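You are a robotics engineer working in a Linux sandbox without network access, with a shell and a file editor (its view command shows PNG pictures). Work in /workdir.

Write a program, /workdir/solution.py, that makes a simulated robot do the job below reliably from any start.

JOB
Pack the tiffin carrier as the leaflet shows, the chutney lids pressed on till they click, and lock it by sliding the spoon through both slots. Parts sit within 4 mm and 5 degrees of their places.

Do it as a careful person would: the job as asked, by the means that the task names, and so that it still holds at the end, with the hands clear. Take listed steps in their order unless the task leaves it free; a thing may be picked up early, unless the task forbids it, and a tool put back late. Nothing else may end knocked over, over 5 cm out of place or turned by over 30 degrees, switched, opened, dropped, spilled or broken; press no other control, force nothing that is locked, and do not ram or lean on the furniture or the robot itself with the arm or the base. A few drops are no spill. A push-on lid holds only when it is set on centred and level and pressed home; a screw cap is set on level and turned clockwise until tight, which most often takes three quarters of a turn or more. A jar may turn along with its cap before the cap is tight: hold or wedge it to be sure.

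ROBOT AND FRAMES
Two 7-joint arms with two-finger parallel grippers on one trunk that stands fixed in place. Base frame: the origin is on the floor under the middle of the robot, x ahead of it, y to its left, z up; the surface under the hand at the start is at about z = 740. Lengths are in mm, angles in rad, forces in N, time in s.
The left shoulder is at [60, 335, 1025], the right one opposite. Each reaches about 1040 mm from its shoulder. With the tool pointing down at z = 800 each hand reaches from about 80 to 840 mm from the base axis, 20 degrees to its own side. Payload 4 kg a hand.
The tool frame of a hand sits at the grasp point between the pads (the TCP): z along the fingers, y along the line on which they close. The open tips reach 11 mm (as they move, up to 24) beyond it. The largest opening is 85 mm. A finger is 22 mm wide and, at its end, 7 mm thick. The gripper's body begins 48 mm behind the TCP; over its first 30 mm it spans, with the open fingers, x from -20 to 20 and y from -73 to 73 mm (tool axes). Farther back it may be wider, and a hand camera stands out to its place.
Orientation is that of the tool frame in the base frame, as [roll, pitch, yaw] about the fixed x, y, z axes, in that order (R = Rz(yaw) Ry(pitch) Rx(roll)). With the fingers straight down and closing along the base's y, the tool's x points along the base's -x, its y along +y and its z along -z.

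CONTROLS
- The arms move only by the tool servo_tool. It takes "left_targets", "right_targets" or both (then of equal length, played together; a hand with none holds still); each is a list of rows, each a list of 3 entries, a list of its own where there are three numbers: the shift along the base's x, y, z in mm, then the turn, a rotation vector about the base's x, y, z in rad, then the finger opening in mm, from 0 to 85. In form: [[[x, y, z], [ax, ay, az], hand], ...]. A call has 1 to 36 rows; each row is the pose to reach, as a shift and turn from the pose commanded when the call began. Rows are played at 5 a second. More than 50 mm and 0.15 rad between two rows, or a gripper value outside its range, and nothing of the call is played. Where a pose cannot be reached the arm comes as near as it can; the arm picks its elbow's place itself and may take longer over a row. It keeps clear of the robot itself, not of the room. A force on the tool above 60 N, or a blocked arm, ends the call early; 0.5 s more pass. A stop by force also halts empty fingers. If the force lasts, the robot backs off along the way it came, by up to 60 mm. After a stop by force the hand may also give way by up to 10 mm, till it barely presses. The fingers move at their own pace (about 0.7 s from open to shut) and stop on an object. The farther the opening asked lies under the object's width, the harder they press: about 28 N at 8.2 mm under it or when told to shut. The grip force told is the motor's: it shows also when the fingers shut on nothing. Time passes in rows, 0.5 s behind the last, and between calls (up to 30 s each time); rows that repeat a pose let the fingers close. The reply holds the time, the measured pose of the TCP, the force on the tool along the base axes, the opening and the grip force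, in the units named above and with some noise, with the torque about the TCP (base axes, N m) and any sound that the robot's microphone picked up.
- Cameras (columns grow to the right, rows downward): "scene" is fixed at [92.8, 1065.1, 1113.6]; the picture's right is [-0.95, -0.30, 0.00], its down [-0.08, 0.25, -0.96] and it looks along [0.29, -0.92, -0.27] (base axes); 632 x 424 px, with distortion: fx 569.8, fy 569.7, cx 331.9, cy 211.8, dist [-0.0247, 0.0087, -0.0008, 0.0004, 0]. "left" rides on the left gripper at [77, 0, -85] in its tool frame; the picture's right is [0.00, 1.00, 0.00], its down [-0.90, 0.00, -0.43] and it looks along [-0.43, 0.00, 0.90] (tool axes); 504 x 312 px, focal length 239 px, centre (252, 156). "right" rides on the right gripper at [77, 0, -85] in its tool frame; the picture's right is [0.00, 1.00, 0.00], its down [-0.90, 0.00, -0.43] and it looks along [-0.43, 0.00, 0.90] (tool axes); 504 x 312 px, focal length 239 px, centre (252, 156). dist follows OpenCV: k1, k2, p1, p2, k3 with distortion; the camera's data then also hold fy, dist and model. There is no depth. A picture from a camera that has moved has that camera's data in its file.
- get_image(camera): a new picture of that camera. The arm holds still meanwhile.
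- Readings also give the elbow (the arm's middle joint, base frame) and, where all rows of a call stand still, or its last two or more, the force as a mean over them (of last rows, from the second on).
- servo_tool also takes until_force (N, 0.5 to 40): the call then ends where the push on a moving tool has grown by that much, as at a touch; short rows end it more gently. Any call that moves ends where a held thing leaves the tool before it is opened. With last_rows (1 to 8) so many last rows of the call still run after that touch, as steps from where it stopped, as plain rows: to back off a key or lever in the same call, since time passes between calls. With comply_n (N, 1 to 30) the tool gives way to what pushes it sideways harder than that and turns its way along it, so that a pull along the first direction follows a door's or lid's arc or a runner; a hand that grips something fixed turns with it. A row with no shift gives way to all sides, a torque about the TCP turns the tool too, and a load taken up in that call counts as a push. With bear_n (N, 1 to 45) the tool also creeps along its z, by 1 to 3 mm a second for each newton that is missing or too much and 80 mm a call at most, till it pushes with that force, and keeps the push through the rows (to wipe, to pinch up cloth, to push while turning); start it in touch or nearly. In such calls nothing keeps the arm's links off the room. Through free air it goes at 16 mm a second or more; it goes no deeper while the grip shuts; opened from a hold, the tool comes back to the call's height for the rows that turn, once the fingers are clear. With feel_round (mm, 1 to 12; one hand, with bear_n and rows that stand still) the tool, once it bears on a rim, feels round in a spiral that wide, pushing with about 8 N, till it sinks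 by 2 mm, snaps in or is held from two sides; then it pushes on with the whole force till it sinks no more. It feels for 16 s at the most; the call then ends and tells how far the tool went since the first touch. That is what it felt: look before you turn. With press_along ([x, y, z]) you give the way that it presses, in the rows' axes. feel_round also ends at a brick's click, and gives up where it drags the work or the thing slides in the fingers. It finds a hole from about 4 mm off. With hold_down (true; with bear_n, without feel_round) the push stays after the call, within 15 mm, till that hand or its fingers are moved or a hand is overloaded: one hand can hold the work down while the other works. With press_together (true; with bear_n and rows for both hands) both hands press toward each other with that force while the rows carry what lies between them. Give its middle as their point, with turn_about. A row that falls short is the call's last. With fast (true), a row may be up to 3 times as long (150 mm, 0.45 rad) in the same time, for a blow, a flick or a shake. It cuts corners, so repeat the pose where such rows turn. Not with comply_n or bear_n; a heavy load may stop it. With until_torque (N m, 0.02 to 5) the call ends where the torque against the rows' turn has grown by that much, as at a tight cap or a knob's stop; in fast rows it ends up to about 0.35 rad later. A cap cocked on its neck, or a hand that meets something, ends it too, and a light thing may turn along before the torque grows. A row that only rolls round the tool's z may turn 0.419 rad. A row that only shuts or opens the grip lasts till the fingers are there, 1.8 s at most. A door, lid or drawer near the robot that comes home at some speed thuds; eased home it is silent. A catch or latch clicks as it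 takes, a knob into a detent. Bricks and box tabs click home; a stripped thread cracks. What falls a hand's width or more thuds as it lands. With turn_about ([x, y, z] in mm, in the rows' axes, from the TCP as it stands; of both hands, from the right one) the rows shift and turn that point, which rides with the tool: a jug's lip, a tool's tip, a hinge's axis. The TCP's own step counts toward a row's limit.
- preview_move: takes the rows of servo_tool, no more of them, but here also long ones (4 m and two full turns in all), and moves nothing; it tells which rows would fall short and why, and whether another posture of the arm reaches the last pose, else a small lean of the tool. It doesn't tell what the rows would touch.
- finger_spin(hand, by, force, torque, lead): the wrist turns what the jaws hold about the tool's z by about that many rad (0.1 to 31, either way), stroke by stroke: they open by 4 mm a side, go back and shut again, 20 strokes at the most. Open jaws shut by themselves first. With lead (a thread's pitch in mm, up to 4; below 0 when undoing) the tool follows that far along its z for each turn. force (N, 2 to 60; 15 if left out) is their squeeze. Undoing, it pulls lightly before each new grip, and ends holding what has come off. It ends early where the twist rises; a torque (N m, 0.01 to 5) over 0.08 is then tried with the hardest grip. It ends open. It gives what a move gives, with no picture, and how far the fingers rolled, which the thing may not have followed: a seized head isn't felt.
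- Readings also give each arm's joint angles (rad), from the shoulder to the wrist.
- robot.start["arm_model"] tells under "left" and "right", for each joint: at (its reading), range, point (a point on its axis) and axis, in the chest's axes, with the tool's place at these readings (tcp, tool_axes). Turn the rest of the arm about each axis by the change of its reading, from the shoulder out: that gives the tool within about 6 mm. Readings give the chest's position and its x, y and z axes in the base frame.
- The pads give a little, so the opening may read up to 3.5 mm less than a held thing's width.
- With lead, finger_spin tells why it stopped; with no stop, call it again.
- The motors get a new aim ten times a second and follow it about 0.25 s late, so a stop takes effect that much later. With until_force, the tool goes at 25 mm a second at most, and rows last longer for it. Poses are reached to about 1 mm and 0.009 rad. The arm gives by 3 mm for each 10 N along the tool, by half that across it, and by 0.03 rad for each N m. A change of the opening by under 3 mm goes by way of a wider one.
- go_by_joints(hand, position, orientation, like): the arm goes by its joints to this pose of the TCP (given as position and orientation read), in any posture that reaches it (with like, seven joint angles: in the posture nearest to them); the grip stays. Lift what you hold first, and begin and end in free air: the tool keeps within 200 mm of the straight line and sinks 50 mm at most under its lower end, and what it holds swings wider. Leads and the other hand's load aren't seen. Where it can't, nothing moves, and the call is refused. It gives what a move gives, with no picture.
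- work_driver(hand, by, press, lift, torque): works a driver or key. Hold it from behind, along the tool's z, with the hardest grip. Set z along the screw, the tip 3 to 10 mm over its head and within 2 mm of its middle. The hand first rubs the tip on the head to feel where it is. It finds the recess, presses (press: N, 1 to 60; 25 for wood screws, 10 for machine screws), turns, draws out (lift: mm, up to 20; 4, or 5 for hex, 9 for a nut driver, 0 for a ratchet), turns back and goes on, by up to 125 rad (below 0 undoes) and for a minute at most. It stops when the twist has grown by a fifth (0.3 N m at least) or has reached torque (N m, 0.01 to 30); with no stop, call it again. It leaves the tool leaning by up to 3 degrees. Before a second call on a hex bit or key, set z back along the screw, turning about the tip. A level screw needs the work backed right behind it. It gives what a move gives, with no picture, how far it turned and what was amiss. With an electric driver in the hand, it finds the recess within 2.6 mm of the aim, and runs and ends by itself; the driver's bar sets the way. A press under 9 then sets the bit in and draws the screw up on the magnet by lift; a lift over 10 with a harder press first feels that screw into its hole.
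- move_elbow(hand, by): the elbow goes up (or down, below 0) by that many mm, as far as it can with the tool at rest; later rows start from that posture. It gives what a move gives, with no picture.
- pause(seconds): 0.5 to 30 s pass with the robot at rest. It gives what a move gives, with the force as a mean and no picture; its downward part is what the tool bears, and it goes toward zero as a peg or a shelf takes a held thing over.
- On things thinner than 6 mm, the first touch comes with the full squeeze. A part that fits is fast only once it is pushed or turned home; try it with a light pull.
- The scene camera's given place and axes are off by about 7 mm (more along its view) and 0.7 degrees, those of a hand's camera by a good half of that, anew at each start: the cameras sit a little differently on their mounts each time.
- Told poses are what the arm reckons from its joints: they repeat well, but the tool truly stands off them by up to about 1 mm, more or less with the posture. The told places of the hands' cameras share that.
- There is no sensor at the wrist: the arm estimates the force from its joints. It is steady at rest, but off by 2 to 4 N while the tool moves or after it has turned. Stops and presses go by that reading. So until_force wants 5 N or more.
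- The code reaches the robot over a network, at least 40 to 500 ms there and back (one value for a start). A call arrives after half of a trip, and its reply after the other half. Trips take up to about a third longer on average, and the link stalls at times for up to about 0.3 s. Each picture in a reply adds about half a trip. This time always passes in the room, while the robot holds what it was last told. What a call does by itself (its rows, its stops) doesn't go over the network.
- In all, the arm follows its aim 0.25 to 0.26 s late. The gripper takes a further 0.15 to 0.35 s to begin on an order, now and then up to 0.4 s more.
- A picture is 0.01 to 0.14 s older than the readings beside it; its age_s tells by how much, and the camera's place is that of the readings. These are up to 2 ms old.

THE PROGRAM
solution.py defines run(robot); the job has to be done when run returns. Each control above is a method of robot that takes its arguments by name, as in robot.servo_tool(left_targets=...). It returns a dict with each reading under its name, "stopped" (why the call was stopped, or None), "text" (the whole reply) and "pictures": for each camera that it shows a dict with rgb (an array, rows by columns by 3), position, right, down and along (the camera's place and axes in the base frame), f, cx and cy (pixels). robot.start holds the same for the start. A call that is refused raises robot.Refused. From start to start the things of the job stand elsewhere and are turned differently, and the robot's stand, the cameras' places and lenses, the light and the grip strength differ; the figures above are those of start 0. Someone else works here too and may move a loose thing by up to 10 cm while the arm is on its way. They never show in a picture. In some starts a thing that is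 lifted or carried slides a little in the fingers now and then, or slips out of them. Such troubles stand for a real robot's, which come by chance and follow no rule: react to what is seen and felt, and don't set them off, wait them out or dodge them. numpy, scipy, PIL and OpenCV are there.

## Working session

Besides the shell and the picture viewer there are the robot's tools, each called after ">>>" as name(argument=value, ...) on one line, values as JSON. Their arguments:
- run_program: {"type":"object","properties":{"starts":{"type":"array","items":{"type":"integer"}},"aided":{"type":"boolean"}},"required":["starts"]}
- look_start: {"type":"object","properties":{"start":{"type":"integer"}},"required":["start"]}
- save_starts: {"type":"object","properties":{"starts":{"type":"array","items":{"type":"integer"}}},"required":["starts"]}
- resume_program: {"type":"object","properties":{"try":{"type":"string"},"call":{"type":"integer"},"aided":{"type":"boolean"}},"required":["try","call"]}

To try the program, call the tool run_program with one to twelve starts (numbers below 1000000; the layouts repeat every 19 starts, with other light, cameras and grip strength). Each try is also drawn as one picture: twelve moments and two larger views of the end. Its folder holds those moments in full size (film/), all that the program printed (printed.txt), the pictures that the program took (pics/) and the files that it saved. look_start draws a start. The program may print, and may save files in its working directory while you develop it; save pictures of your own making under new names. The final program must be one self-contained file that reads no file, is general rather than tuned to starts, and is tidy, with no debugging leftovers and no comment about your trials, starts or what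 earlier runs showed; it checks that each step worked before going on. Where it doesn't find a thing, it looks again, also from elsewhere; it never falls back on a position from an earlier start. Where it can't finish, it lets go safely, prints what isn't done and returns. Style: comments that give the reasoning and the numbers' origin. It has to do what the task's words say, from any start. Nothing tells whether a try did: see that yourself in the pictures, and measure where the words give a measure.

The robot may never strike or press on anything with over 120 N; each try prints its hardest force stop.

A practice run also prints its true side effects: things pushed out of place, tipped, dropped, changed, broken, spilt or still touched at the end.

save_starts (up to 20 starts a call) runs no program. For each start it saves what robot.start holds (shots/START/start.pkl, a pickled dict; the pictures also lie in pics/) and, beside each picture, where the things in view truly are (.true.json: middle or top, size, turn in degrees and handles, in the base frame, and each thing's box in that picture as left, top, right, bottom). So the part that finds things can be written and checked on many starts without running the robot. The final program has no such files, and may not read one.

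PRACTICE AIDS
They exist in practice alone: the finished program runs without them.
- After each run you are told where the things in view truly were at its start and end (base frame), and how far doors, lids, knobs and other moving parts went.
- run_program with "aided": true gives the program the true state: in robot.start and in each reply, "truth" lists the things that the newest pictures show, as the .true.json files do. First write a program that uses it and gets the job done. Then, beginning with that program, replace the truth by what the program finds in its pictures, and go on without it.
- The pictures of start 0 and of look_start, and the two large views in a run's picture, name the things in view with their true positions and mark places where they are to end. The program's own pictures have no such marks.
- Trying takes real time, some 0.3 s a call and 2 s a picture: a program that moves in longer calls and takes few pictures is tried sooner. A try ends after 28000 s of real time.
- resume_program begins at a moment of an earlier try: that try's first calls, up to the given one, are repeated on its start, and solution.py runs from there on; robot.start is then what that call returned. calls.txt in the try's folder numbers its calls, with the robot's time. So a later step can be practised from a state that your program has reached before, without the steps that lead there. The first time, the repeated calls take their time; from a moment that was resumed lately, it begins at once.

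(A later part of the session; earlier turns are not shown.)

```bash
cd /workdir && ls && wc -l src/*.py && cat dev/build.sh && cat dev/x8.py
```

```text
dev
pics
runs
shots
solution.py
src
start0
tmp
   108 src/a_head.py
    55 src/b_shapes.py
   208 src/c_view.py
   240 src/d_arm.py
   104 src/e_calibrate.py
   130 src/f_steel.py
    97 src/g_colour.py
   215 src/h_parts.py
   209 src/i_bench.py
   190 src/j_plan.py
   319 src/k_hands.py
   127 src/k_threader.py
   311 src/l_job.py
  2313 total
#!/bin/bash
# usage: build.sh [extra dev files]
cd /workdir; cat src/[a-y]_*.py dev/hooks.py "$@" > solution.py; python -m pyflakes solution.py 2>/dev/null; python -c "compile(open('solution.py').read(),'s','exec')"
def _tr(name,p):
    t=min([t for t in _S['truth'] if _NM[name] in t['name']],key=lambda t:apart(p,t['centre']));return np.array([*t['centre'],t['yaw'],t['tilt']])
def _quick(P,berths,rng):
    B=P.bench;v=P.hands.look_into(B.top,*((-20,8),(0,-3),(20,8),(0,22))[rng.integers(4)]);B.note_stack(v)
    for b in berths: b.part.pose=Pose.flat(b.part.pose.p,_tr('pakoda',b.part.pose.p)[3]*DEG)
    P.take_stock(berths,v)
    for b in berths: p=b.part;p.pose=fit_edges([v],p.model,p.pose,[2,2,.2,.001,.001,.001],(1.5,1.5))
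def _trials(P,berths):
    H,B=P.hands,P.bench;rng=np.random.default_rng(int(_S['t']*10));skin=pakoda_surface(8)
    G={e:sorted([lump_pinch(skin,e,s+k,p,0,0,(k/.3)**2) for s in(0,np.pi) for k in angles(45,15) for p in angles(22.5,7.5)],key=lambda g:g.cost) for e in(19.5,17.5)}
    _quick(P,berths,rng)
    while _S['t']<1450:
        b=berths[rng.integers(len(berths))];part=b.part;place=B.top.pose@b.place;kind=rng.choice(['E','V','W','P'])
        off=wrap(part.pose.yaw-place.yaw);tw=(-np.sign(off) if abs(off)>.1 else rng.choice([-1,1]))*(rng.uniform(4,10) if rng.random()<.7 else 25)*DEG
        goal=Pose.flat(place.p+2*level(rng.uniform(0,7)),part.pose.yaw+tw);t0=_tr('pakoda',part.pose.p);e0=B.top.pose.inv@part.pose
        if kind=='E': plan=plan_drag_toward(H.arms,part,goal,B.obstacles(part))
        else:
            B.top.finger_floor=0;plan=best_transfer(part,part.pose,P.ways_in(part,G[19.5 if kind=='V' else 17.5],B.top.pose.inv@goal),B.obstacles(part));B.top.finger_floor=FINGER_FLOOR
        if plan.cost==np.inf: _log('NOPLAN',kind,berths.index(b));continue
        sh=plan.goal.p-part.pose.p;dy=wrap(plan.goal.yaw-part.pose.yaw)/DEG
        if kind=='E': H.nudge(part,plan)
        else:
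            q=B.top.pose.inv@plan.goal;w=plan.grip.width;B.note_stack(H.hover(plan,part.pose,w+4*(kind=='P')),4);s,e=part.pose@plan.take,B.top.pose@q@plan.take;a=H.arm
            if kind!='P': H.drag(s,e)
            else: a.feel_to(s);a.set_grip(w-3);a.move(e@s.inv@a.pose,15);H.let_go(5)
        _quick(P,berths,rng);t1=_tr('pakoda',part.pose.p);e1=B.top.pose.inv@part.pose
        _log('TRIAL',kind,berths.index(b),_ypr(plan.take),round(plan.cost),plan.grip.width,'want',(sh@place.R)[:2],round(dy),'true',((t1-t0)[:3]@place.R)[:2],round(wrap(t1[3]-t0[3],360)),t1[4],'seen',((e1.p-e0.p)@b.place.R)[:2])
_steps0=Packer.steps
def _steps(self):
    S=_steps0(self);bs=[S[1][2][k] for k in(0,1,4)];return [S[0],('fill',self.fill,bs),('trials',_trials,self,bs)]
Packer.steps=_steps
Packer.true_up=lambda s,b:False
_clear0=Hands.get_clear
def _clear(self):
    if _S['t']>1500: raise RuntimeError('time')
    _clear0(self)
Hands.get_clear=_clear
```

```bash
cd /workdir && cat src/l_job.py
```

```text
# ---------------------------------------------------------------- the job

TRUE_ENOUGH = 2.2  # of the 4 mm allowed; the rest is left for the error of seeing and for settling


class Berth:
    """A place in a tin (in the tin's axes), the like parts that may go there, and the one that is there now."""

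    def __init__(self, parts, place):
        self.parts, self.place = parts, place
        self.part = None
        self.misses = []  # how far off it showed since it was last touched: x, y and yaw
        self.nudges = 0


class Packer:
    def __init__(self, robot):
        self.troubles = (Trouble, robot.Refused)
        self.bench = Bench()
        self.hands = Hands(robot, self.bench)

    def look_at_stack(self):
        view = self.hands.look_down(self.bench.frame.pose @ (UPRIGHT_TOP * Z), 140)
        self.bench.note_stack(view)
        return view

    def ways_in(self, part, grips, place):
        """For each arm, the ways to put a part at this place on the stack's top."""
        top = self.bench.top
        finger_floor = top.pose.p[2] + top.finger_floor
        return {arm: ways_to_put(arm, part, grips, [top.pose @ place], self.bench.obstacles(part), finger_floor)
                for arm in self.hands.arms}

    def fetch(self, parts, place):
        """Take the handiest of like parts so that it can be put at this place.
        Returns it, and where to let go of it in the axes of the stack's top."""
        hands, bench = self.hands, self.bench
        seen = [part for part in parts if part in bench.loose and part.pose]
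        if not seen:
            raise Trouble(f"no {parts[0].name} is to be seen")
        puts = self.ways_in(seen[0], seen[0].grips, place)
        part = min(seen, key=lambda part: best_transfer(part, part.pose, puts, bench.obstacles(part)).cost)
        for tries in range(6):
            hands.inspect(part)
            if is_toppled(part.pose):
                hands.stand_up(part)
                continue
            plan, direct = plan_move(bench, part, puts)
            hemmed_in = room_to_take(bench, part, plan) < 3 / (1 + tries)
            if hemmed_in and part in (*bench.pakodas, *bench.caps.values()) and hands.drag_clear(part):
                continue
            if plan.cost == np.inf:
                break
            hands.take(part, plan)
            if direct:
                return part, bench.top.pose.inv @ plan.goal
            hands.set_down(plan.goal)
            part.pose = bench.resting(part, part.pose)
        raise Trouble(f"no grip on the {part.name} serves")

    def stack(self, part):
        """Set a tin or the lid into the frame, its lugs astride the uprights."""
        def hand_at(height, aside=0.0):
            return bench.frame.pose @ Pose((0, aside, height)) @ arm.held.inv

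        hands, bench = self.hands, self.bench
        if part in bench.packed:
            return
        rise = FRAME_FLOOR if bench.top is bench.frame else STACK_PITCH
        seat = bench.top.pose.p[2] + rise - TABLE
        self.fetch([part], Pose(rise * Z))
        arm = hands.arm
        hands.look_past_load(hand_at(UPRIGHT_TOP + 30))
        # A tin's foot could catch on an upright's top or slot. So it comes down beside them and
        # goes in sideways, its foot below the slots and its lugs still above the tops.
        aside = 0 if part is bench.cover else min((-40, 40), key=lambda aside: (
            not arm.reaches(hand_at(UPRIGHT_TOP, aside)), -clearance(hand_at(178, aside), 10, bench.fixed, 60)))
        arm.move(hand_at(UPRIGHT_TOP + 30, aside))
        hands.check_load()
        arm.move(hand_at(178 if aside else UPRIGHT_TOP + 6, aside), 60)
        arm.settle()
        if aside:
            hands.check_load()
            if arm.feel_to(hand_at(178)) > 3:
                raise Trouble(f"the {part.name} does not go in between the uprights")
        try:
            hands.lower(lambda: hand_at(seat - 4), 9, [bench.frame.pose.R @ shift for shift in shifts_round(2.0)])
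            hands.check_load()
            there = arm.pose @ arm.held
            if abs(there.p[2] - TABLE - seat) > 4.5 or there.tilt > 4 * DEG:
                raise Trouble(f"the {part.name} is not down on its seat")
        except Slipped as trouble:  # the uprights guide it to its seat
            print(trouble)
        arm.load = None
        bench.note_packed(part)
        bench.top, part.pose = part, bench.frame.pose @ Pose(seat * Z)
        hands.let_go(12)

    def lower_in(self, parts, seat):
        """Bring one of like parts down to this place in the uppermost tin, and return it."""
        def hand_there():
            bounce = pakoda_bounce(arm.held) * (part in bench.pakodas)
            hand = bench.top.pose @ place.at_height(seat.p[2]) @ Pose(-bounce) @ arm.held.inv
            return bench.over_dividers(hand, arm.opening)

        hands, bench = self.hands, self.bench
        part, place = self.fetch(parts, seat)
        arm = hands.arm
        hands.travel(hand_there() + HOVER * Z, descend=False)
        bench.note_stack(hands.check_load())
        arm.move(hand_there().at_height(arm.pose.p[2]))
        arm.move(hand_there() + HOVER * Z, 70)
        bench.note_stack(hands.check_load(), 4)
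        arm.move(hand_there() + (HOVER - 5) * Z)
        hands.lower(hand_there, 4, shifts_round(2.5))
        return part

    def take_stock(self, berths, view):
        """See which berths of the uppermost tin are filled, and how."""
        bench = self.bench
        view = view.through(bench.top.pose @ ring(TIN_BORE, TIN_HEIGHT)[:, 0])
        for berth in berths:
            # A part that is missing on the table may have slipped into its berth.
            part = berth.part or next((part for part in berth.parts if not part.pose), None)
            if not part:
                continue
            place = bench.top.pose @ berth.place
            guess, sweep = (Pose.flat(place.p, part.pose.yaw), 0.0) if berth.part else (place, np.pi)
            pose, score = part.sight([view], guess, 14, sweep)
            if score > 0.25 and part.colouring(view, pose) > 0.15:
                if not berth.part:
                    bench.note_packed(part)
                berth.part, part.pose = part, Pose(pose.p, pose.R if sweep else guess.R)
            elif berth.part:
                bench.note_lost(part)
                berth.part = None
                raise Trouble(f"a {part.name} is not in its place")

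    def measure(self, berths):
        """See how the parts sit in a full tin. One close look errs by about 1 mm and 2 degrees,
        so four are averaged. A part's shaded side shows little colour, so the plain edges count."""
        bench = self.bench
        for x, y in ((-20, 8), (0, -3), (20, 8), (0, 22)):
            view = self.hands.look_into(bench.top, x, y)
            bench.note_stack(view)
            self.take_stock(berths, view)
            for berth in berths:
                part, place = berth.part, bench.top.pose @ berth.place
                miss = place.inv @ fit_edges([view], part.model, part.pose, [2, 2, 3, 1e-3, 1e-3, 0.3], (1.5, 1.5, 1, 1))
                berth.misses.append([*miss.p[:2], miss.yaw])
                *shift, yaw = np.median(berth.misses, axis=0)
                part.pose = place @ Pose.flat([*shift, 0], yaw)

    def true_up(self, berth):
        """Nudge a part that sits off its place, three times at most. Returns whether it did."""
        hands, bench, part = self.hands, self.bench, berth.part
        place = bench.top.pose @ berth.place
        miss = place.inv @ part.pose
        askew = part.turns != ROUND and abs(miss.yaw) > 3 * DEG
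        if berth.nudges == 3 or apart(miss.p, 0) < TRUE_ENOUGH and not askew:
            return False
        if part in bench.pakodas:
            plan = plan_drag_toward(hands.arms, part, place, bench.obstacles(part))
        else:
            plan = best_transfer(part, part.pose, self.ways_in(part, part.nudges, berth.place), bench.obstacles(part))
        berth.nudges += 1
        if plan.cost < np.inf:
            berth.misses.clear()
            hands.nudge(part, plan)
        return plan.cost < np.inf

    def fill(self, berths):
        """Fill the uppermost tin, going by what is seen in it, and then set right what is off."""
        self.take_stock(berths, self.look_at_stack())
        for berth in berths:
            if not berth.part:
                berth.part, berth.misses, berth.nudges = self.lower_in(berth.parts, berth.place), [], 0
                self.bench.note_packed(berth.part)
                self.hands.let_go(7)
                self.take_stock(berths, self.look_at_stack())
        self.measure(berths)
        while [berth for berth in berths if self.true_up(berth)]:
            self.measure(berths)

    def press_till_click(self):
        """Press, harder step by step, till a snap is heard; then ease off."""
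        arm = self.hands.arm
        for force in (10, 18, 26):
            arm.servo([arm.pose] * 10, bear_n=force)
            clicked = "snap" in arm.sounds or "click" in arm.sounds
            if clicked:
                break
        arm.servo([arm.pose] * 10, bear_n=3)
        return clicked

    def close_pot(self, colour):
        """Set a pot's lid on and press it home; if it doesn't click, try it a little to the side."""
        hands, bench = self.hands, self.bench
        cap, pot = bench.caps[colour], bench.pots[colour]
        if cap in bench.packed:
            return
        for arm in hands.arms:
            arm.sounds = ""
        self.lower_in([cap], Pose(bench.top.pose.inv @ pot.pose.p + CAP_SEAT * Z))
        arm = hands.arm
        first, shifts = arm.pose, shifts_round(2.0)
        while not self.press_till_click():
            if not shifts:
                raise Trouble(f"the {cap.name} did not click")
            there = first + shifts.pop()
            arm.follow([arm.pose, arm.pose + 10 * Z, there + 10 * Z], 30)
            arm.feel_to(there)
        bench.note_packed(cap)
        hands.let_go(7)

    def lock(self):
        """One hand slides the spoon through the slots while the other watches from the side."""
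        hands, bench = self.hands, self.bench
        self.look_at_stack()
        if bench.spoon in bench.packed:
            return
        self.fetch([bench.spoon], spoon_at(STATIONS[0]) + (TABLE - bench.top.pose.p[2]) * Z)
        arm = hands.arm
        hands.look_past_load(bench.frame.pose @ spoon_at(-UPRIGHT_OUT) @ arm.held.inv + 70 * Z)
        hands.travel(bench.frame.pose @ spoon_at(STATIONS[0]) @ arm.held.inv + 60 * Z)
        threader = Threader(hands)
        try:
            threader.post_watch()
            threader.thread()
        finally:
            hands.park(threader.watcher)

    def push_home(self):
        """Take the spoon by its bowl and slide it the rest of the way."""
        hands, bench = self.hands, self.bench
        spoon, frame = bench.spoon, bench.frame
        for _ in range(4):
            view = hands.look_down(frame.pose @ (20, 0, UPRIGHT_TOP), 200)
            height = SLOT_Z - SLOT_HALF_HEIGHT + BAR_HALF_HEIGHT + bench.note_stack(view)
            guess = frame.pose @ Pose(frame.pose.inv @ spoon.pose.p * X + height * Z)
            spoon.pose, score = spoon.sight([view], guess, 20, 0.0)
            if score < spoon.least_score:
                raise Trouble("the spoon is not to be seen in the slots")
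            tip = (frame.pose.inv @ spoon.pose @ (SPOON_TIP * X))[0]
            if abs(TIP_HOME - tip) < 1.5:
                return
            choices = [(arm, frame.pose @ spoon_at(tip) @ pinch(BOWL_X * X, BOWL_WIDTH, 12, yaw).hand)
                       for arm in hands.arms for yaw in (0, np.pi)]
            arm, hand = min(choices, key=lambda choice: (not choice[0].reaches(choice[1]), choice[0] is not hands.arm))
            hands.use(arm)
            hands.travel(hand + HOVER * Z)
            arm.set_grip(BOWL_WIDTH + 14)
            arm.feel_to(hand)
            arm.close_on(BOWL_WIDTH, 14)
            arm.feel_to(arm.pose + frame.pose.R @ ((TIP_HOME - tip) * X))
            spoon.pose = frame.pose @ spoon_at(TIP_HOME)
            hands.let_go(14)
        raise Trouble("the spoon does not go home")

    def attempt(self, step, *arguments):
        """Do a step. After trouble, look at the whole table anew and go on from what is there;
        give up when it comes six times with no part packed in between."""
        failures = Counter()
        while True:
            try:
                if failures:
                    self.hands.get_clear()
                if failures or not self.bench.frame.pose:
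                    self.hands.survey((0, 25, -25)[sum(failures.values()) % 3])
                return step(*arguments)
            except self.troubles as trouble:
                print(trouble)
                failures[len(self.bench.packed)] += 1
                if max(failures.values()) == 6:
                    raise

    def steps(self):
        """The leaflet's steps as (words, method, arguments), with its places in the tins' axes."""
        bench = self.bench
        sectors = [Pose.flat(43 * level(angle) + TIN_FLOOR * Z, angle)
                   for angle in np.array([30, 150, 210, 330, 90, 270]) * DEG]
        nests = [Pose.flat((x, 0, TIN_FLOOR - bench.eggs[0].bottom), np.pi / 2) for x in (-25, 25)]
        rings = {"green": Pose((-32, 0, TIN_FLOOR)), "red": Pose((32, 0, TIN_FLOOR))}
        return [("red tin in the frame", self.stack, bench.tins["red"]),
                ("pakodas in it", self.fill, [Berth(bench.pakodas, place) for place in sectors]),
                ("yellow tin on it", self.stack, bench.tins["yellow"]),
                ("eggs in it", self.fill, [Berth(bench.eggs, place) for place in nests]),
                ("green tin on it", self.stack, bench.tins["green"]),
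                ("chutney pots in it", self.fill, [Berth([bench.pots[colour]], rings[colour]) for colour in rings]),
                ("lid on the green pot", self.close_pot, "green"),
                ("lid on the red pot", self.close_pot, "red"),
                ("tiffin lid on top", self.stack, bench.cover),
                ("spoon through the slots", self.lock),
                ("spoon pushed home", self.push_home)]

    def pack(self):
        steps = self.steps()
        try:
            while steps:
                self.attempt(*steps[0][1:])
                del steps[0]
        except self.troubles:
            print("Not done:", ", ".join(step[0] for step in steps))
        try:
            self.hands.retire()
        except self.troubles as trouble:
            print("The hands may not be clear:", trouble)


def run(robot):
    Packer(robot).pack()
```

```bash
cd /workdir && cat src/j_plan.py src/k_hands.py
```

```text
# ---------------------------------------------------------------- planning

HOVER = 50.0  # the last look is taken this far above a grip or a place

# `take` is the hand's pose in the part's axes, `goal` the part's pose where it is let go.
Plan = namedtuple("Plan", "cost arm grip take goal")
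NO_PLAN = Plan(np.inf, None, None, None, None)


def crowding(arm, hand, width, obstacles, lift):
    """The cost of a hand pose: 0 with room to spare, infinite if blocked or out of reach."""
    if not (arm.reaches(hand) and arm.reaches(hand + lift * Z)):
        return np.inf
    room = clearance(hand, width + 5, obstacles)
    stretched = not arm.reaches(hand.at_height(TABLE + UPRIGHT_TOP + HOVER))  # it could not pass over the frame here
    return 24 / room - 2 + 10 * stretched if room > 0.8 else np.inf


def nearby(points, p):
    return points[apart(points, p) < 120 + 0.9 * (points[:, 2] - TABLE)]


def lift_at(p, obstacles):
    """How far the hand has to rise from a point to get away."""
    return max(obstacles[apart(obstacles, p) < 120, 2].max(initial=0) + 30 - p[2], HOVER + 20)


def ways_to_take(arm, part, pose, grip, obstacles):
    """(cost, hand pose in the part's axes) for each way to apply a grip."""
    floor = TABLE if pose.p[2] + part.bottom < TRAY - 2 else TRAY
    if lowest(pose @ grip.hand, grip.width) < floor:
        return [(np.inf, grip.hand)]
    changes = [failed.hand.inv @ grip.hand for failed in part.failed_grips]
    distrust = sum(12 * np.exp(-np.linalg.norm(turn_vector(change.R)) / 0.3 - abs(change.p[2]) / 3)
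                   for change in changes)
    takes = [spin @ grip.hand for spin in part.spins]
    return [(distrust + crowding(arm, pose @ take, grip.width, obstacles, HOVER + 20), take) for take in takes]


def ways_to_put(arm, part, grips, places, obstacles, finger_floor=0.0):
    """For each grip that serves: its cost, the grip, and its (cost, part pose) choices.

    The fingers stay above `finger_floor`; the part drops what is then left of the way.
    """
    obstacles, found = nearby(obstacles, places[0].p), []
    lift = lift_at(places[0].p, obstacles)
    for grip in grips:
        if found and grip.cost > min(entry[0] for entry in found) + 12:
            break
        drop = max(0, finger_floor - lowest(places[0] @ grip.hand, grip.width))
        goals = [place @ spin + drop * Z for place in places for spin in part.spins]
        goals = [(crowding(arm, goal @ grip.hand, grip.width, obstacles, lift), goal) for goal in goals]
        goals = [(grip.cost + cost + drop ** 2 / 8, goal) for cost, goal in goals if cost < np.inf]
        if goals:
            found.append((min(cost for cost, _ in goals), grip, goals))
    return sorted(found, key=lambda entry: entry[0])


def plan_transfer(arm, part, pose, puts, obstacles):
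    """The cheapest way for one arm to take the part at `pose` to one of `puts`."""
    obstacles = nearby(obstacles, pose.p)
    best = NO_PLAN
    for least, grip, goals in puts:
        if least >= best.cost:
            break
        takes = [(cost, take, arm.winding(pose @ take))
                 for cost, take in ways_to_take(arm, part, pose, grip, obstacles) if least + cost < best.cost]
        for put_cost, goal in goals if takes else ():
            winding = arm.winding(goal @ grip.hand)
            for take_cost, take, first_winding in takes:
                cost = take_cost + put_cost + 0.3 * abs(winding - first_winding)
                if cost < best.cost and not arm.passes(pose @ take + 100 * Z, goal @ grip.hand + 100 * Z):
                    cost += 20
                if cost < best.cost:
                    best = Plan(cost, arm, grip, take, goal @ grip.hand @ take.inv)
    return best


def best_transfer(part, pose, puts, obstacles):
    return min((plan_transfer(arm, part, pose, puts[arm], obstacles) for arm in puts), key=lambda plan: plan.cost)


def plan_drag(arms, part, shift, twist, obstacles):
    """The easiest way to set the shut fingers on top of a part and move it along. Friction alone
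    barely does that, so the tips' leading edge goes behind its crest, or they lean the way they go."""
    points, obstacles = part.pose @ part.surface, nearby(obstacles, part.pose.p)
    height, ahead = points[:, 2].max(), unit(shift)
    crest = np.array([*points[points[:, 2] > height - 3.5, :2].mean(0), height])
    goal, plans = Pose(part.pose.p + shift, turn(Z * twist) @ part.pose.R), [NO_PLAN]
    lift = lift_at(crest, obstacles)
    for yaw, pitch, x, y in itertools.product(angles(180, 20)[1:], angles(20, 5), (-1, 0, 1), (-1, 0, 1)):
        back, facing_ahead = (5.5, unit(np.array([x, y, 0]))) if x or y else (0, 3 * Z)
        hand = hand_pose(crest - back * ahead, yaw, pitch) @ Pose((-11 * x, -7.5 * y, -tip_reach(0)))
        purchase = hand.R @ facing_ahead @ ahead
        if purchase < 0.5 or lowest(hand, 0) < height - 4.5:  # the dividers' tops are 9 below the crest
            continue
        grip = Grip(lean_cost(pitch, 0) + 40 * abs(1 - purchase) + 4 * (not back), part.pose.inv @ hand, 0)
        for arm in arms:
            cost = sum(crowding(arm, pose, -4, obstacles, lift) for pose in (hand, goal @ grip.hand))
            cost += 0.3 * abs(arm.winding(hand) - arm.winding(arm.pose)) + apart(arm.pose.p, crest) / 200
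            plans.append(Plan(cost + grip.cost, arm, grip, grip.hand, goal))
    return min(plans, key=lambda plan: plan.cost)


def plan_drag_toward(arms, part, place, obstacles):
    """A drag straight to a place or, where the hand has no room for that, at an angle."""
    for veer in (0, 0.6, -0.6, 0.9, -0.9):
        shift = turn(Z * veer) @ (place.p - part.pose.p) * [1, 1, 0] * np.cos(veer)
        plan = plan_drag(arms, part, shift, np.clip(wrap(place.yaw - part.pose.yaw), -0.7, 0.7), obstacles)
        if plan.cost < 45:
            break
    return plan


def way_out(bench, part):
    """The short straight shift that gives a hemmed-in part the most room, never toward the table's
    edge. It is zero if no shift is worth its length."""
    def worth(shift):
        gaps = [apart(obstacles, p + share * shift).min() - part.radius for share in np.linspace(0, 1, 9)]
        return gaps[-1] - apart(shift, 0) / 5 - 10 * max(0, min(gaps[0], 2) - min(gaps))

    p, obstacles = part.pose.p, bench.obstacles(part)
    shifts = [way * level(angle) for way in (0, 8, 14, 20, 28) for angle in angles(180, 15)]
    return max((shift for shift in shifts if bench.on_brink(p + shift) <= bench.on_brink(p)), key=worth)


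def room_to_take(bench, part, plan):
    if plan.cost == np.inf:
        return 0.0
    return clearance(part.pose @ plan.take, plan.grip.width + 5, bench.obstacles(part))


def free_spots(bench, part, count=4):
    """Roomy places on the white tray, which lies between the arms."""
    spots = bench.trays[WHITE_TRAY] @ [(x, y, 4) for x in range(-90, 91, 10) for y in range(-100, 101, 10)]
    obstacles = bench.obstacles(part)
    room = np.array([apart(obstacles, spot).min() for spot in spots])
    for _ in range(count):
        spot = spots[room.argmax()]
        if room.max() > part.radius + 8:
            yield np.array([*spot[:2], TRAY - part.bottom])
        room[apart(spots, spot) < 45] = 0


def plan_righting(bench, arms, pakoda):
    """A transfer that tips a toppled pakoda toward upright as far as the hand can lean, a quarter
    turn at most, and takes it to a free spot. Returns the stand-in to take, and the plan."""
    up, obstacles, choices = pakoda.pose.R[:, 2], bench.obstacles(pakoda), []
    axes = Pose.flat(pakoda.pose @ PAKODA_MIDDLE, heading(up))
    for short, spot in itertools.product((0, 0.3, 1), free_spots(bench, pakoda, 2)):
        swing = min(np.arccos(up[2]), np.pi / 2) * (1 - short)
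        lump = make_toppled(pakoda, axes, swing)
        height = -(Pose.flat(0 * Z, 0, -swing) @ lump.surface)[:, 2].min()
        places = [Pose.flat(spot + height * Z, yaw, -swing) for yaw in angles(180, 30)[1:]]
        puts = {arm: ways_to_put(arm, lump, easy_grips(arm, lump, obstacles), places, obstacles, TRAY + 2)
                for arm in arms}
        plan = best_transfer(lump, axes, puts, obstacles)
        choices.append((plan.cost + 40 * short, lump, plan))
    return min(choices, key=lambda choice: choice[0])[1:]


def easy_grips(arm, part, obstacles, count=20):
    obstacles = nearby(obstacles, part.pose.p)
    costs = [grip.cost + min(cost for cost, _ in ways_to_take(arm, part, part.pose, grip, obstacles))
             for grip in part.grips]
    return [part.grips[k] for k in sorted(np.argsort(costs)[:count]) if costs[k] < np.inf]


def plan_move(bench, part, puts):
    """The next transfer of a part: straight to its place if one arm can do that with ease,
    else to a free spot from where it can be gripped anew."""
    obstacles = bench.obstacles(part)
    best = best_transfer(part, part.pose, puts, obstacles)
    direct, detour = True, 6.0
    easiest = min((put[0][0] for put in puts.values() if put), default=np.inf)
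    if best.cost > easiest + detour and part.tint:
        total = best.cost
        grips = {arm: easy_grips(arm, part, obstacles) for arm in puts}
        yaws = [0] if part.turns == ROUND else angles(180, 45)[1:]
        for spot, yaw in itertools.product(free_spots(bench, part), yaws):
            pose = Pose.flat(spot, yaw)
            aside = {arm: ways_to_put(arm, part, grips[arm], [pose], obstacles) for arm in puts}
            plan = best_transfer(part, part.pose, aside, obstacles)
            if plan.cost + detour + easiest < total - 0.5:
                cost = plan.cost + detour + best_transfer(part, pose, puts, obstacles).cost
                if cost < total:
                    best, total, direct = plan, cost, False
    return best, direct


# ---------------------------------------------------------------- looking, taking, putting

class Hands:
    """The two arms at the bench. One works at a time while the other waits to the side."""

    def __init__(self, robot, bench):
        self.bench = bench
        self.left, self.right = self.arms = Arm(robot, "left"), Arm(robot, "right")
        self.arm = self.left

    def survey(self, shift):
        """Find everything on the table, from viewpoints that are moved by `shift`."""
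        views = []
        if self.bench.trays:
            for arm in sorted(self.arms, key=lambda arm: arm is not self.arm):
                self.use(arm)
                self.travel(Pose([400, 200 * arm.sign, 1080], arm.home.R))
                arm.set_grip(85)
                views += self.overview(arm, shift)
        self.bench.note_all(views or self.get_ready(shift))

    def get_ready(self, shift):
        """Calibrate both cameras on the leaflet and find what stands fixed. Returns the overview."""
        for arm in self.arms:
            arm.follow([arm.pose, arm.pose.at_height(arm.home.p[2])], 150)
            arm.test_strength()
        for arm in self.arms:
            arm.unwind(arm.home)
        sheet, leaning, downward = None, [], []
        for arm, place, bearing in ((self.right, (500, -10, 1080), 32), (self.left, (480, 220, 1080), -15)):
            self.arm = arm
            lean = Pose(place + 2 * shift * Y, turn(np.cross(-Z, level(bearing * DEG)) * 42 * DEG))
            views = []
            for yaw in (45, 135, 225, 315):
                arm.move(lean @ hand_pose((0, 0, 0), (bearing + yaw) * DEG), FAST)
                views.append(arm.look())
            overview = self.overview(arm, shift)
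            arm.unwind(arm.home)
            arm.mount, sheet = calibrate(views + overview, sheet or find_leaflet(views))
            leaning, downward = leaning + views, downward + overview
        self.bench.note_leaflet(leaning + downward, sheet)
        self.bench.note_trays(downward)
        return downward

    def overview(self, arm, shift):
        """Three pictures from 440 mm up that cover this arm's half of the table."""
        views = []
        stations = ((130, 1), (440, 1), (280, 0)) if arm is self.left else ((-40, 1), (-320, 1), (-170, 0))
        for y, straight_down in stations:
            hand = hand_pose((0, 0, 0), np.pi, -CAMERA_TILT * straight_down)
            arm.move(hand + ([475 + shift, y + shift, 1180] - hand @ MOUNT.p), FAST)
            views.append(arm.look())
        return views

    def use(self, arm):
        if arm is not self.arm:
            self.park(self.arm)
            self.arm = arm

    def park(self, arm):
        self.travel(arm.home, arm=arm)
        if abs(arm.joints[2]) > 0.6:  # the elbow has wandered to the side
            arm.unwind(arm.home)

    def lift_needed(self, arm, hand, heights, opening):
        """How much higher the hand must be to clear all things by 20 mm, and not to cramp the arm."""
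        points = hand_points(opening)
        if arm.load:
            points = np.concatenate([points, arm.held @ arm.load.surface])
        points = hand @ points
        return max(arm.cramp(hand), (heights(points) + 20 - points[:, 2]).max())

    def travel(self, goal, descend=True, arm=None):
        """Rise, cross over as low as is safe, and come straight down to the goal."""
        arm = arm or self.arm
        heights = self.bench.heights(arm.load, berth=140)
        way = arm.between(arm.pose, goal, level_load=bool(arm.load) and arm.load.turns != 1)
        zs = np.array([pose.p[2] + self.lift_needed(arm, pose, heights, arm.opening) for pose in way])
        zs = maximum_filter1d(zs, 3, mode="nearest")
        zs = np.minimum(np.maximum.accumulate(zs), np.maximum.accumulate(zs[::-1])[::-1])
        way = [Pose([*pose.p[:2], z], pose.R) for pose, z in zip(way, zs)]
        if zs[0] > arm.pose.p[2] + 3:
            arm.move(way[0])
        arm.follow([arm.pose] + way, FAST)
        arm.raise_elbow()
        if descend and zs[-1] > goal.p[2] + 1:
            arm.move(goal)

    def viewpoint(self, arms, stations, obstacles=None):
        """The handiest arm and hand pose among these (cost, hand pose) pairs."""
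        frame = self.bench.frame
        heights, uprights = self.bench.heights(frame, more=obstacles), frame.pose @ frame.surface
        choices = [(cost + abs(arm.winding(hand) - arm.winding(arm.pose)) + 4 * (arm is not self.arm)
                    + abs(apart(arm.wrist(hand), 0) - 450) / 100 + 6 * hand.tilt, arm, hand)
                   for arm in arms for cost, hand in stations]
        for _, arm, hand in sorted(choices, key=lambda choice: choice[0]):
            if (arm.reaches(hand, 1.8) and arm.reaches(hand.at_height(max(hand.p[2], 1030)), 1.5)
                    and not self.lift_needed(arm, hand, heights, 85.0)
                    and all(clearance(hand + lift * Z, 85, uprights, 20) > 14 for lift in range(0, 160, 15))):
                return arm, hand
        raise Trouble("neither hand can look there")

    def look_from(self, stations):
        arm, hand = self.viewpoint(self.arms, stations)
        self.use(arm)
        self.travel(hand + 30 * Z, descend=False)
        arm.grip = 85.0
        arm.move(hand)
        arm.set_grip(85)
        return arm.look()

    def look_at(self, point, eyes):
        """A picture of a point from one of these (cost, camera place) pairs."""
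        return self.look_from([(cost, hand) for cost, eye in eyes for hand in aimed(eye, point)])

    def look_down(self, point, height):
        """A picture from above a point, as nearly straight above as an arm gets."""
        shifts = [0 * Z] + [50 * level(angle) for angle in angles(180, 60)[1:]]
        return self.look_at(point, [(apart(shift, 0) / 25 + lift / 30, point + shift + (height + lift) * Z)
                                    for shift in shifts for lift in (0, 70, 150)])

    def look_into(self, tin, x, y):
        """A steep picture from close above a tin in the frame, the hand to one side of the uprights."""
        eyes = [(lift / 6, side, tin.pose @ (x, y * side, TIN_HEIGHT + 138 + lift))
                for lift in (0, 20, 50, 100, 170) for side in (-1, 1)]
        return self.look_from([(cost, hand) for cost, side, eye in eyes
                               for hand in aimed(eye, tin.pose @ (x, 35 * side, 0))])

    def inspect(self, part):
        """Look closely at a loose part."""
        view = self.look_down(part.pose.p + part.top * Z, 200 + part.radius)
        pose, score = part.sight([view], Pose.flat(part.pose.p, part.pose.yaw), 10, np.pi if part.tint else 0.0)
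        if part.turns == 2:
            pose, score = part.sight_leaning(view, pose, score)
        if score < part.least_score:
            raise Trouble(f"the {part.name} is not where it was")
        if part in self.bench.eggs:
            pose = self.inspect_egg(part, view, pose)
        elif part in self.bench.pakodas:
            pose = self.inspect_pakoda(part, view, pose)
        part.pose = pose

    def inspect_pakoda(self, pakoda, above, pose):
        """Its outline tells whether it has toppled. If it seems so, a look from the side makes sure."""
        middle = pose @ PAKODA_MIDDLE
        if toppling([above], middle, 1.3) is None:
            return pose
        eyes = [(way / 30, middle + way * (level(angle) + Z)) for angle in angles(180, 45) for way in (130, 170)]
        R = toppling([above, self.look_at(middle, eyes)], middle, 1.45)
        if R is None:
            return pose
        lumps = (PAKODA_LUMPS - PAKODA_MIDDLE) @ R.T
        middle[2] = self.bench.floor(middle) - lumps[:, 2].min()
        found = fit_edges([above.tinted(pakoda.tint)], silhouette(lumps), Pose(middle), [3, 3, 0.01, 1e-4, 1e-4, 1e-4])
        return Pose(found.p - R @ PAKODA_MIDDLE, R)

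    def stand_up(self, pakoda):
        lump, plan = plan_righting(self.bench, self.arms, pakoda)
        if plan.cost < np.inf:
            pakoda.pose = None
            self.take(lump, plan)
            self.set_down(plan.goal)
            pakoda.pose = self.bench.resting(pakoda, lump.pose)
        elif not self.drag_clear(pakoda):
            raise Trouble("a toppled pakoda is out of reach")

    def inspect_egg(self, egg, above, pose):
        """A second look, from the side, tells which end is pointed and how far it dips."""
        def sighting(flip, dip):
            found, score = egg.sight([above], Pose.flat(pose.p, pose.yaw + flip, dip), 4, 0.1)
            guess = search_edges(beside, egg.model, found, 6, 2)[0]
            return found, score + egg.refine(beside, guess, [3, 3, 3, 0.001, 0.001, 0.001])[1]

        eyes = [(abs(skew) * 10 + way / 30, pose.p + way * (level(pose.yaw + side + skew) + Z))
                for side in angles(90, 180) for skew in angles(40, 20) for way in (130, 200)]
        beside = [self.look_at(pose.p, eyes).tinted(egg.tint)]
        return max((sighting(flip, dip) for flip in (0, np.pi) for dip in EGG_DIPS), key=score_of)[0]

    def hover(self, plan, pose, opening):
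        """Bring the hand above its grip on a part at this pose, and look from there."""
        self.use(plan.arm)
        self.travel(pose @ plan.take + HOVER * Z, descend=False)
        if self.arm.is_wound_up():
            raise Trouble(f"the {self.arm.side} arm has wound itself up")
        self.arm.set_grip(opening)
        self.arm.move(pose @ plan.take + HOVER * Z, 80)
        return self.arm.look()

    def take(self, part, plan):
        """Grip a part and lift it clear."""
        arm, width = plan.arm, plan.grip.width
        room = room_to_take(self.bench, part, plan)
        part.failed_grips = part.failed_grips + [plan.grip]  # until the part is up
        view = self.hover(plan, part.pose, width + 5 + np.clip(1.5 * (room - 2), 0, 12))
        pose, score = part.sight([view], part.pose, 6, 0.0)
        if score < part.least_score:
            raise Trouble(f"the {part.name} is not where it was")
        part.pose = Pose(pose.p, turn(Z * wrap(pose.yaw - part.pose.yaw) / 2) @ part.pose.R)
        if arm.feel_to(part.pose @ plan.take) > 3:
            raise Trouble(f"the fingers met something above the {part.name}")
        arm.close_on(width, part.squeeze)
        if not arm.is_holding() or abs(arm.opening - width) > 5:
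            raise Trouble(f"the fingers did not close on the {part.name}")
        # The pads centre the part between them; in the other two directions the hand's miss remains.
        miss = (arm.pose.inv @ part.pose.p - plan.take.inv.p) * [1, 0, 1]
        arm.load, arm.held = part, plan.take.inv + miss
        arm.move(arm.pose + HOVER * Z, 60)
        part.failed_grips.pop()

    def check_load(self):
        """See how the part sits in the fingers now; it may have slid. Returns the view past it."""
        arm, part = self.arm, self.arm.load
        view = arm.look()
        pose, score = part.sight_held(view, view.tool @ arm.held)
        if score < 0.12:
            raise Trouble(f"the {part.name} has shifted in the fingers")
        arm.held = view.tool.inv @ pose
        return view.past(pose @ part.surface)

    def look_past_load(self, hand):
        """See the stack from near this hand pose, from where the load hides little of it.
        The two arms' reckonings differ by up to 4 mm, so the one that carries has to look."""
        arm, top = self.arm, self.bench.top
        view = self.check_load()
        rim = top.pose @ ring(UPRIGHT_OUT, top.top * (top is not self.bench.frame))[:, 0]

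        def shown(shift):
            view.camera = (hand + shift) @ arm.mount
            return arm.reaches(hand + shift) + view.sees(rim).mean() - apart(view.camera.p, top.pose.p) / 400

        self.travel(hand + max((x * X + y * Y for x in range(-180, 181, 20) for y in range(-180, 181, 20)), key=shown))
        self.bench.note_stack(self.check_load())

    def lower(self, hand_there, near, shifts):
        """Lower the load to within `near` of its seat. If it catches on an edge, lift it, see how
        it sits in the fingers now, and try it a little to the side."""
        arm = self.arm
        for tries, shift in enumerate([0 * Z, *shifts]):
            if tries:
                arm.move(arm.pose + 6 * Z, 30)
                self.check_load()
                arm.move((hand_there() + shift).at_height(arm.pose.p[2]), 30)
            left = arm.feel_to(hand_there() + shift, near=near)
            if left < near:
                return
        raise Trouble(f"the {arm.load.name} caught {left:.0f} mm above its seat")

    def let_go(self, wider):
        arm = self.arm
        if arm.load:
            arm.unload()
        arm.set_grip(arm.opening + wider)
        arm.move(arm.pose + HOVER * Z, 50)

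    def set_down(self, pose):
        arm = self.arm
        self.travel(pose @ arm.held.inv + HOVER * Z)
        arm.feel_to(pose @ arm.held.inv, near=6)
        self.let_go(10)

    def drag(self, start, end):
        """With more than 2 N the part tends to stick to the floor and not to the fingers."""
        arm = self.arm
        if arm.feel_to(start + 2 * Z) < 3.5 and arm.touch_down(2.0, 9):
            arm.move(end.at_height(start.p[2]) @ start.inv @ arm.pose, 15)
        arm.move(arm.pose + HOVER * Z, 50)

    def drag_clear(self, part):
        """Drag a part to where there is more room round it. Returns whether there was such a way."""
        shift = way_out(self.bench, part)
        plan = plan_drag(self.arms, part, shift, 0.0, self.bench.obstacles(part)) if shift.any() else NO_PLAN
        if plan.cost < np.inf:
            self.hover(plan, part.pose, 0)
            self.drag(part.pose @ plan.take, plan.goal @ plan.take)
            part.pose = self.bench.resting(part, plan.goal)
        return plan.cost < np.inf

    def nudge(self, part, plan):
        """Slide a part in the uppermost tin to where the plan has it, pinched or dragged."""
        arm, bench, width = plan.arm, self.bench, plan.grip.width
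        place = bench.top.pose.inv @ plan.goal.at_height(part.pose.p[2])
        bench.note_stack(self.hover(plan, part.pose, width and width + 7), 4)
        start, end = (bench.over_dividers(pose @ plan.take, width) for pose in (part.pose, bench.top.pose @ place))
        if not width:
            self.drag(start, end)
        elif arm.feel_to(start) < 3.5:
            arm.close_on(width, part.squeeze)
            arm.feel_to(end)
            self.let_go(8)
        else:
            arm.move(arm.pose + HOVER * Z, 50)
        part.pose = bench.top.pose @ place

    def get_clear(self):
        """After trouble: set a held part back where it came from, and draw the hand up."""
        arm = self.arm
        arm.settle()
        if arm.load and arm.is_holding():
            self.set_down(arm.load.pose)
            return
        arm.load = arm.held = None
        if arm.is_holding():
            arm.set_grip(arm.opening + 7)
        arm.servo(pace([arm.pose, arm.pose.at_height(min(arm.pose.p[2] + HOVER, arm.home.p[2]))], 50))
        if not arm.reaches(arm.pose, 0.3) or arm.is_wound_up():
            arm.servo(pace([arm.pose, arm.pose.at_height(arm.home.p[2])], 100))
            arm.unwind(arm.home)

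    def retire(self):
        """Leave off with the hands empty and clear. A part that can't be taken back is lowered
        till it stands on something."""
        try:
            self.get_clear()
        except Trouble:
            self.arm.feel_to(self.arm.pose.at_height(TABLE))
            self.let_go(10)
        self.park(self.arm)
```

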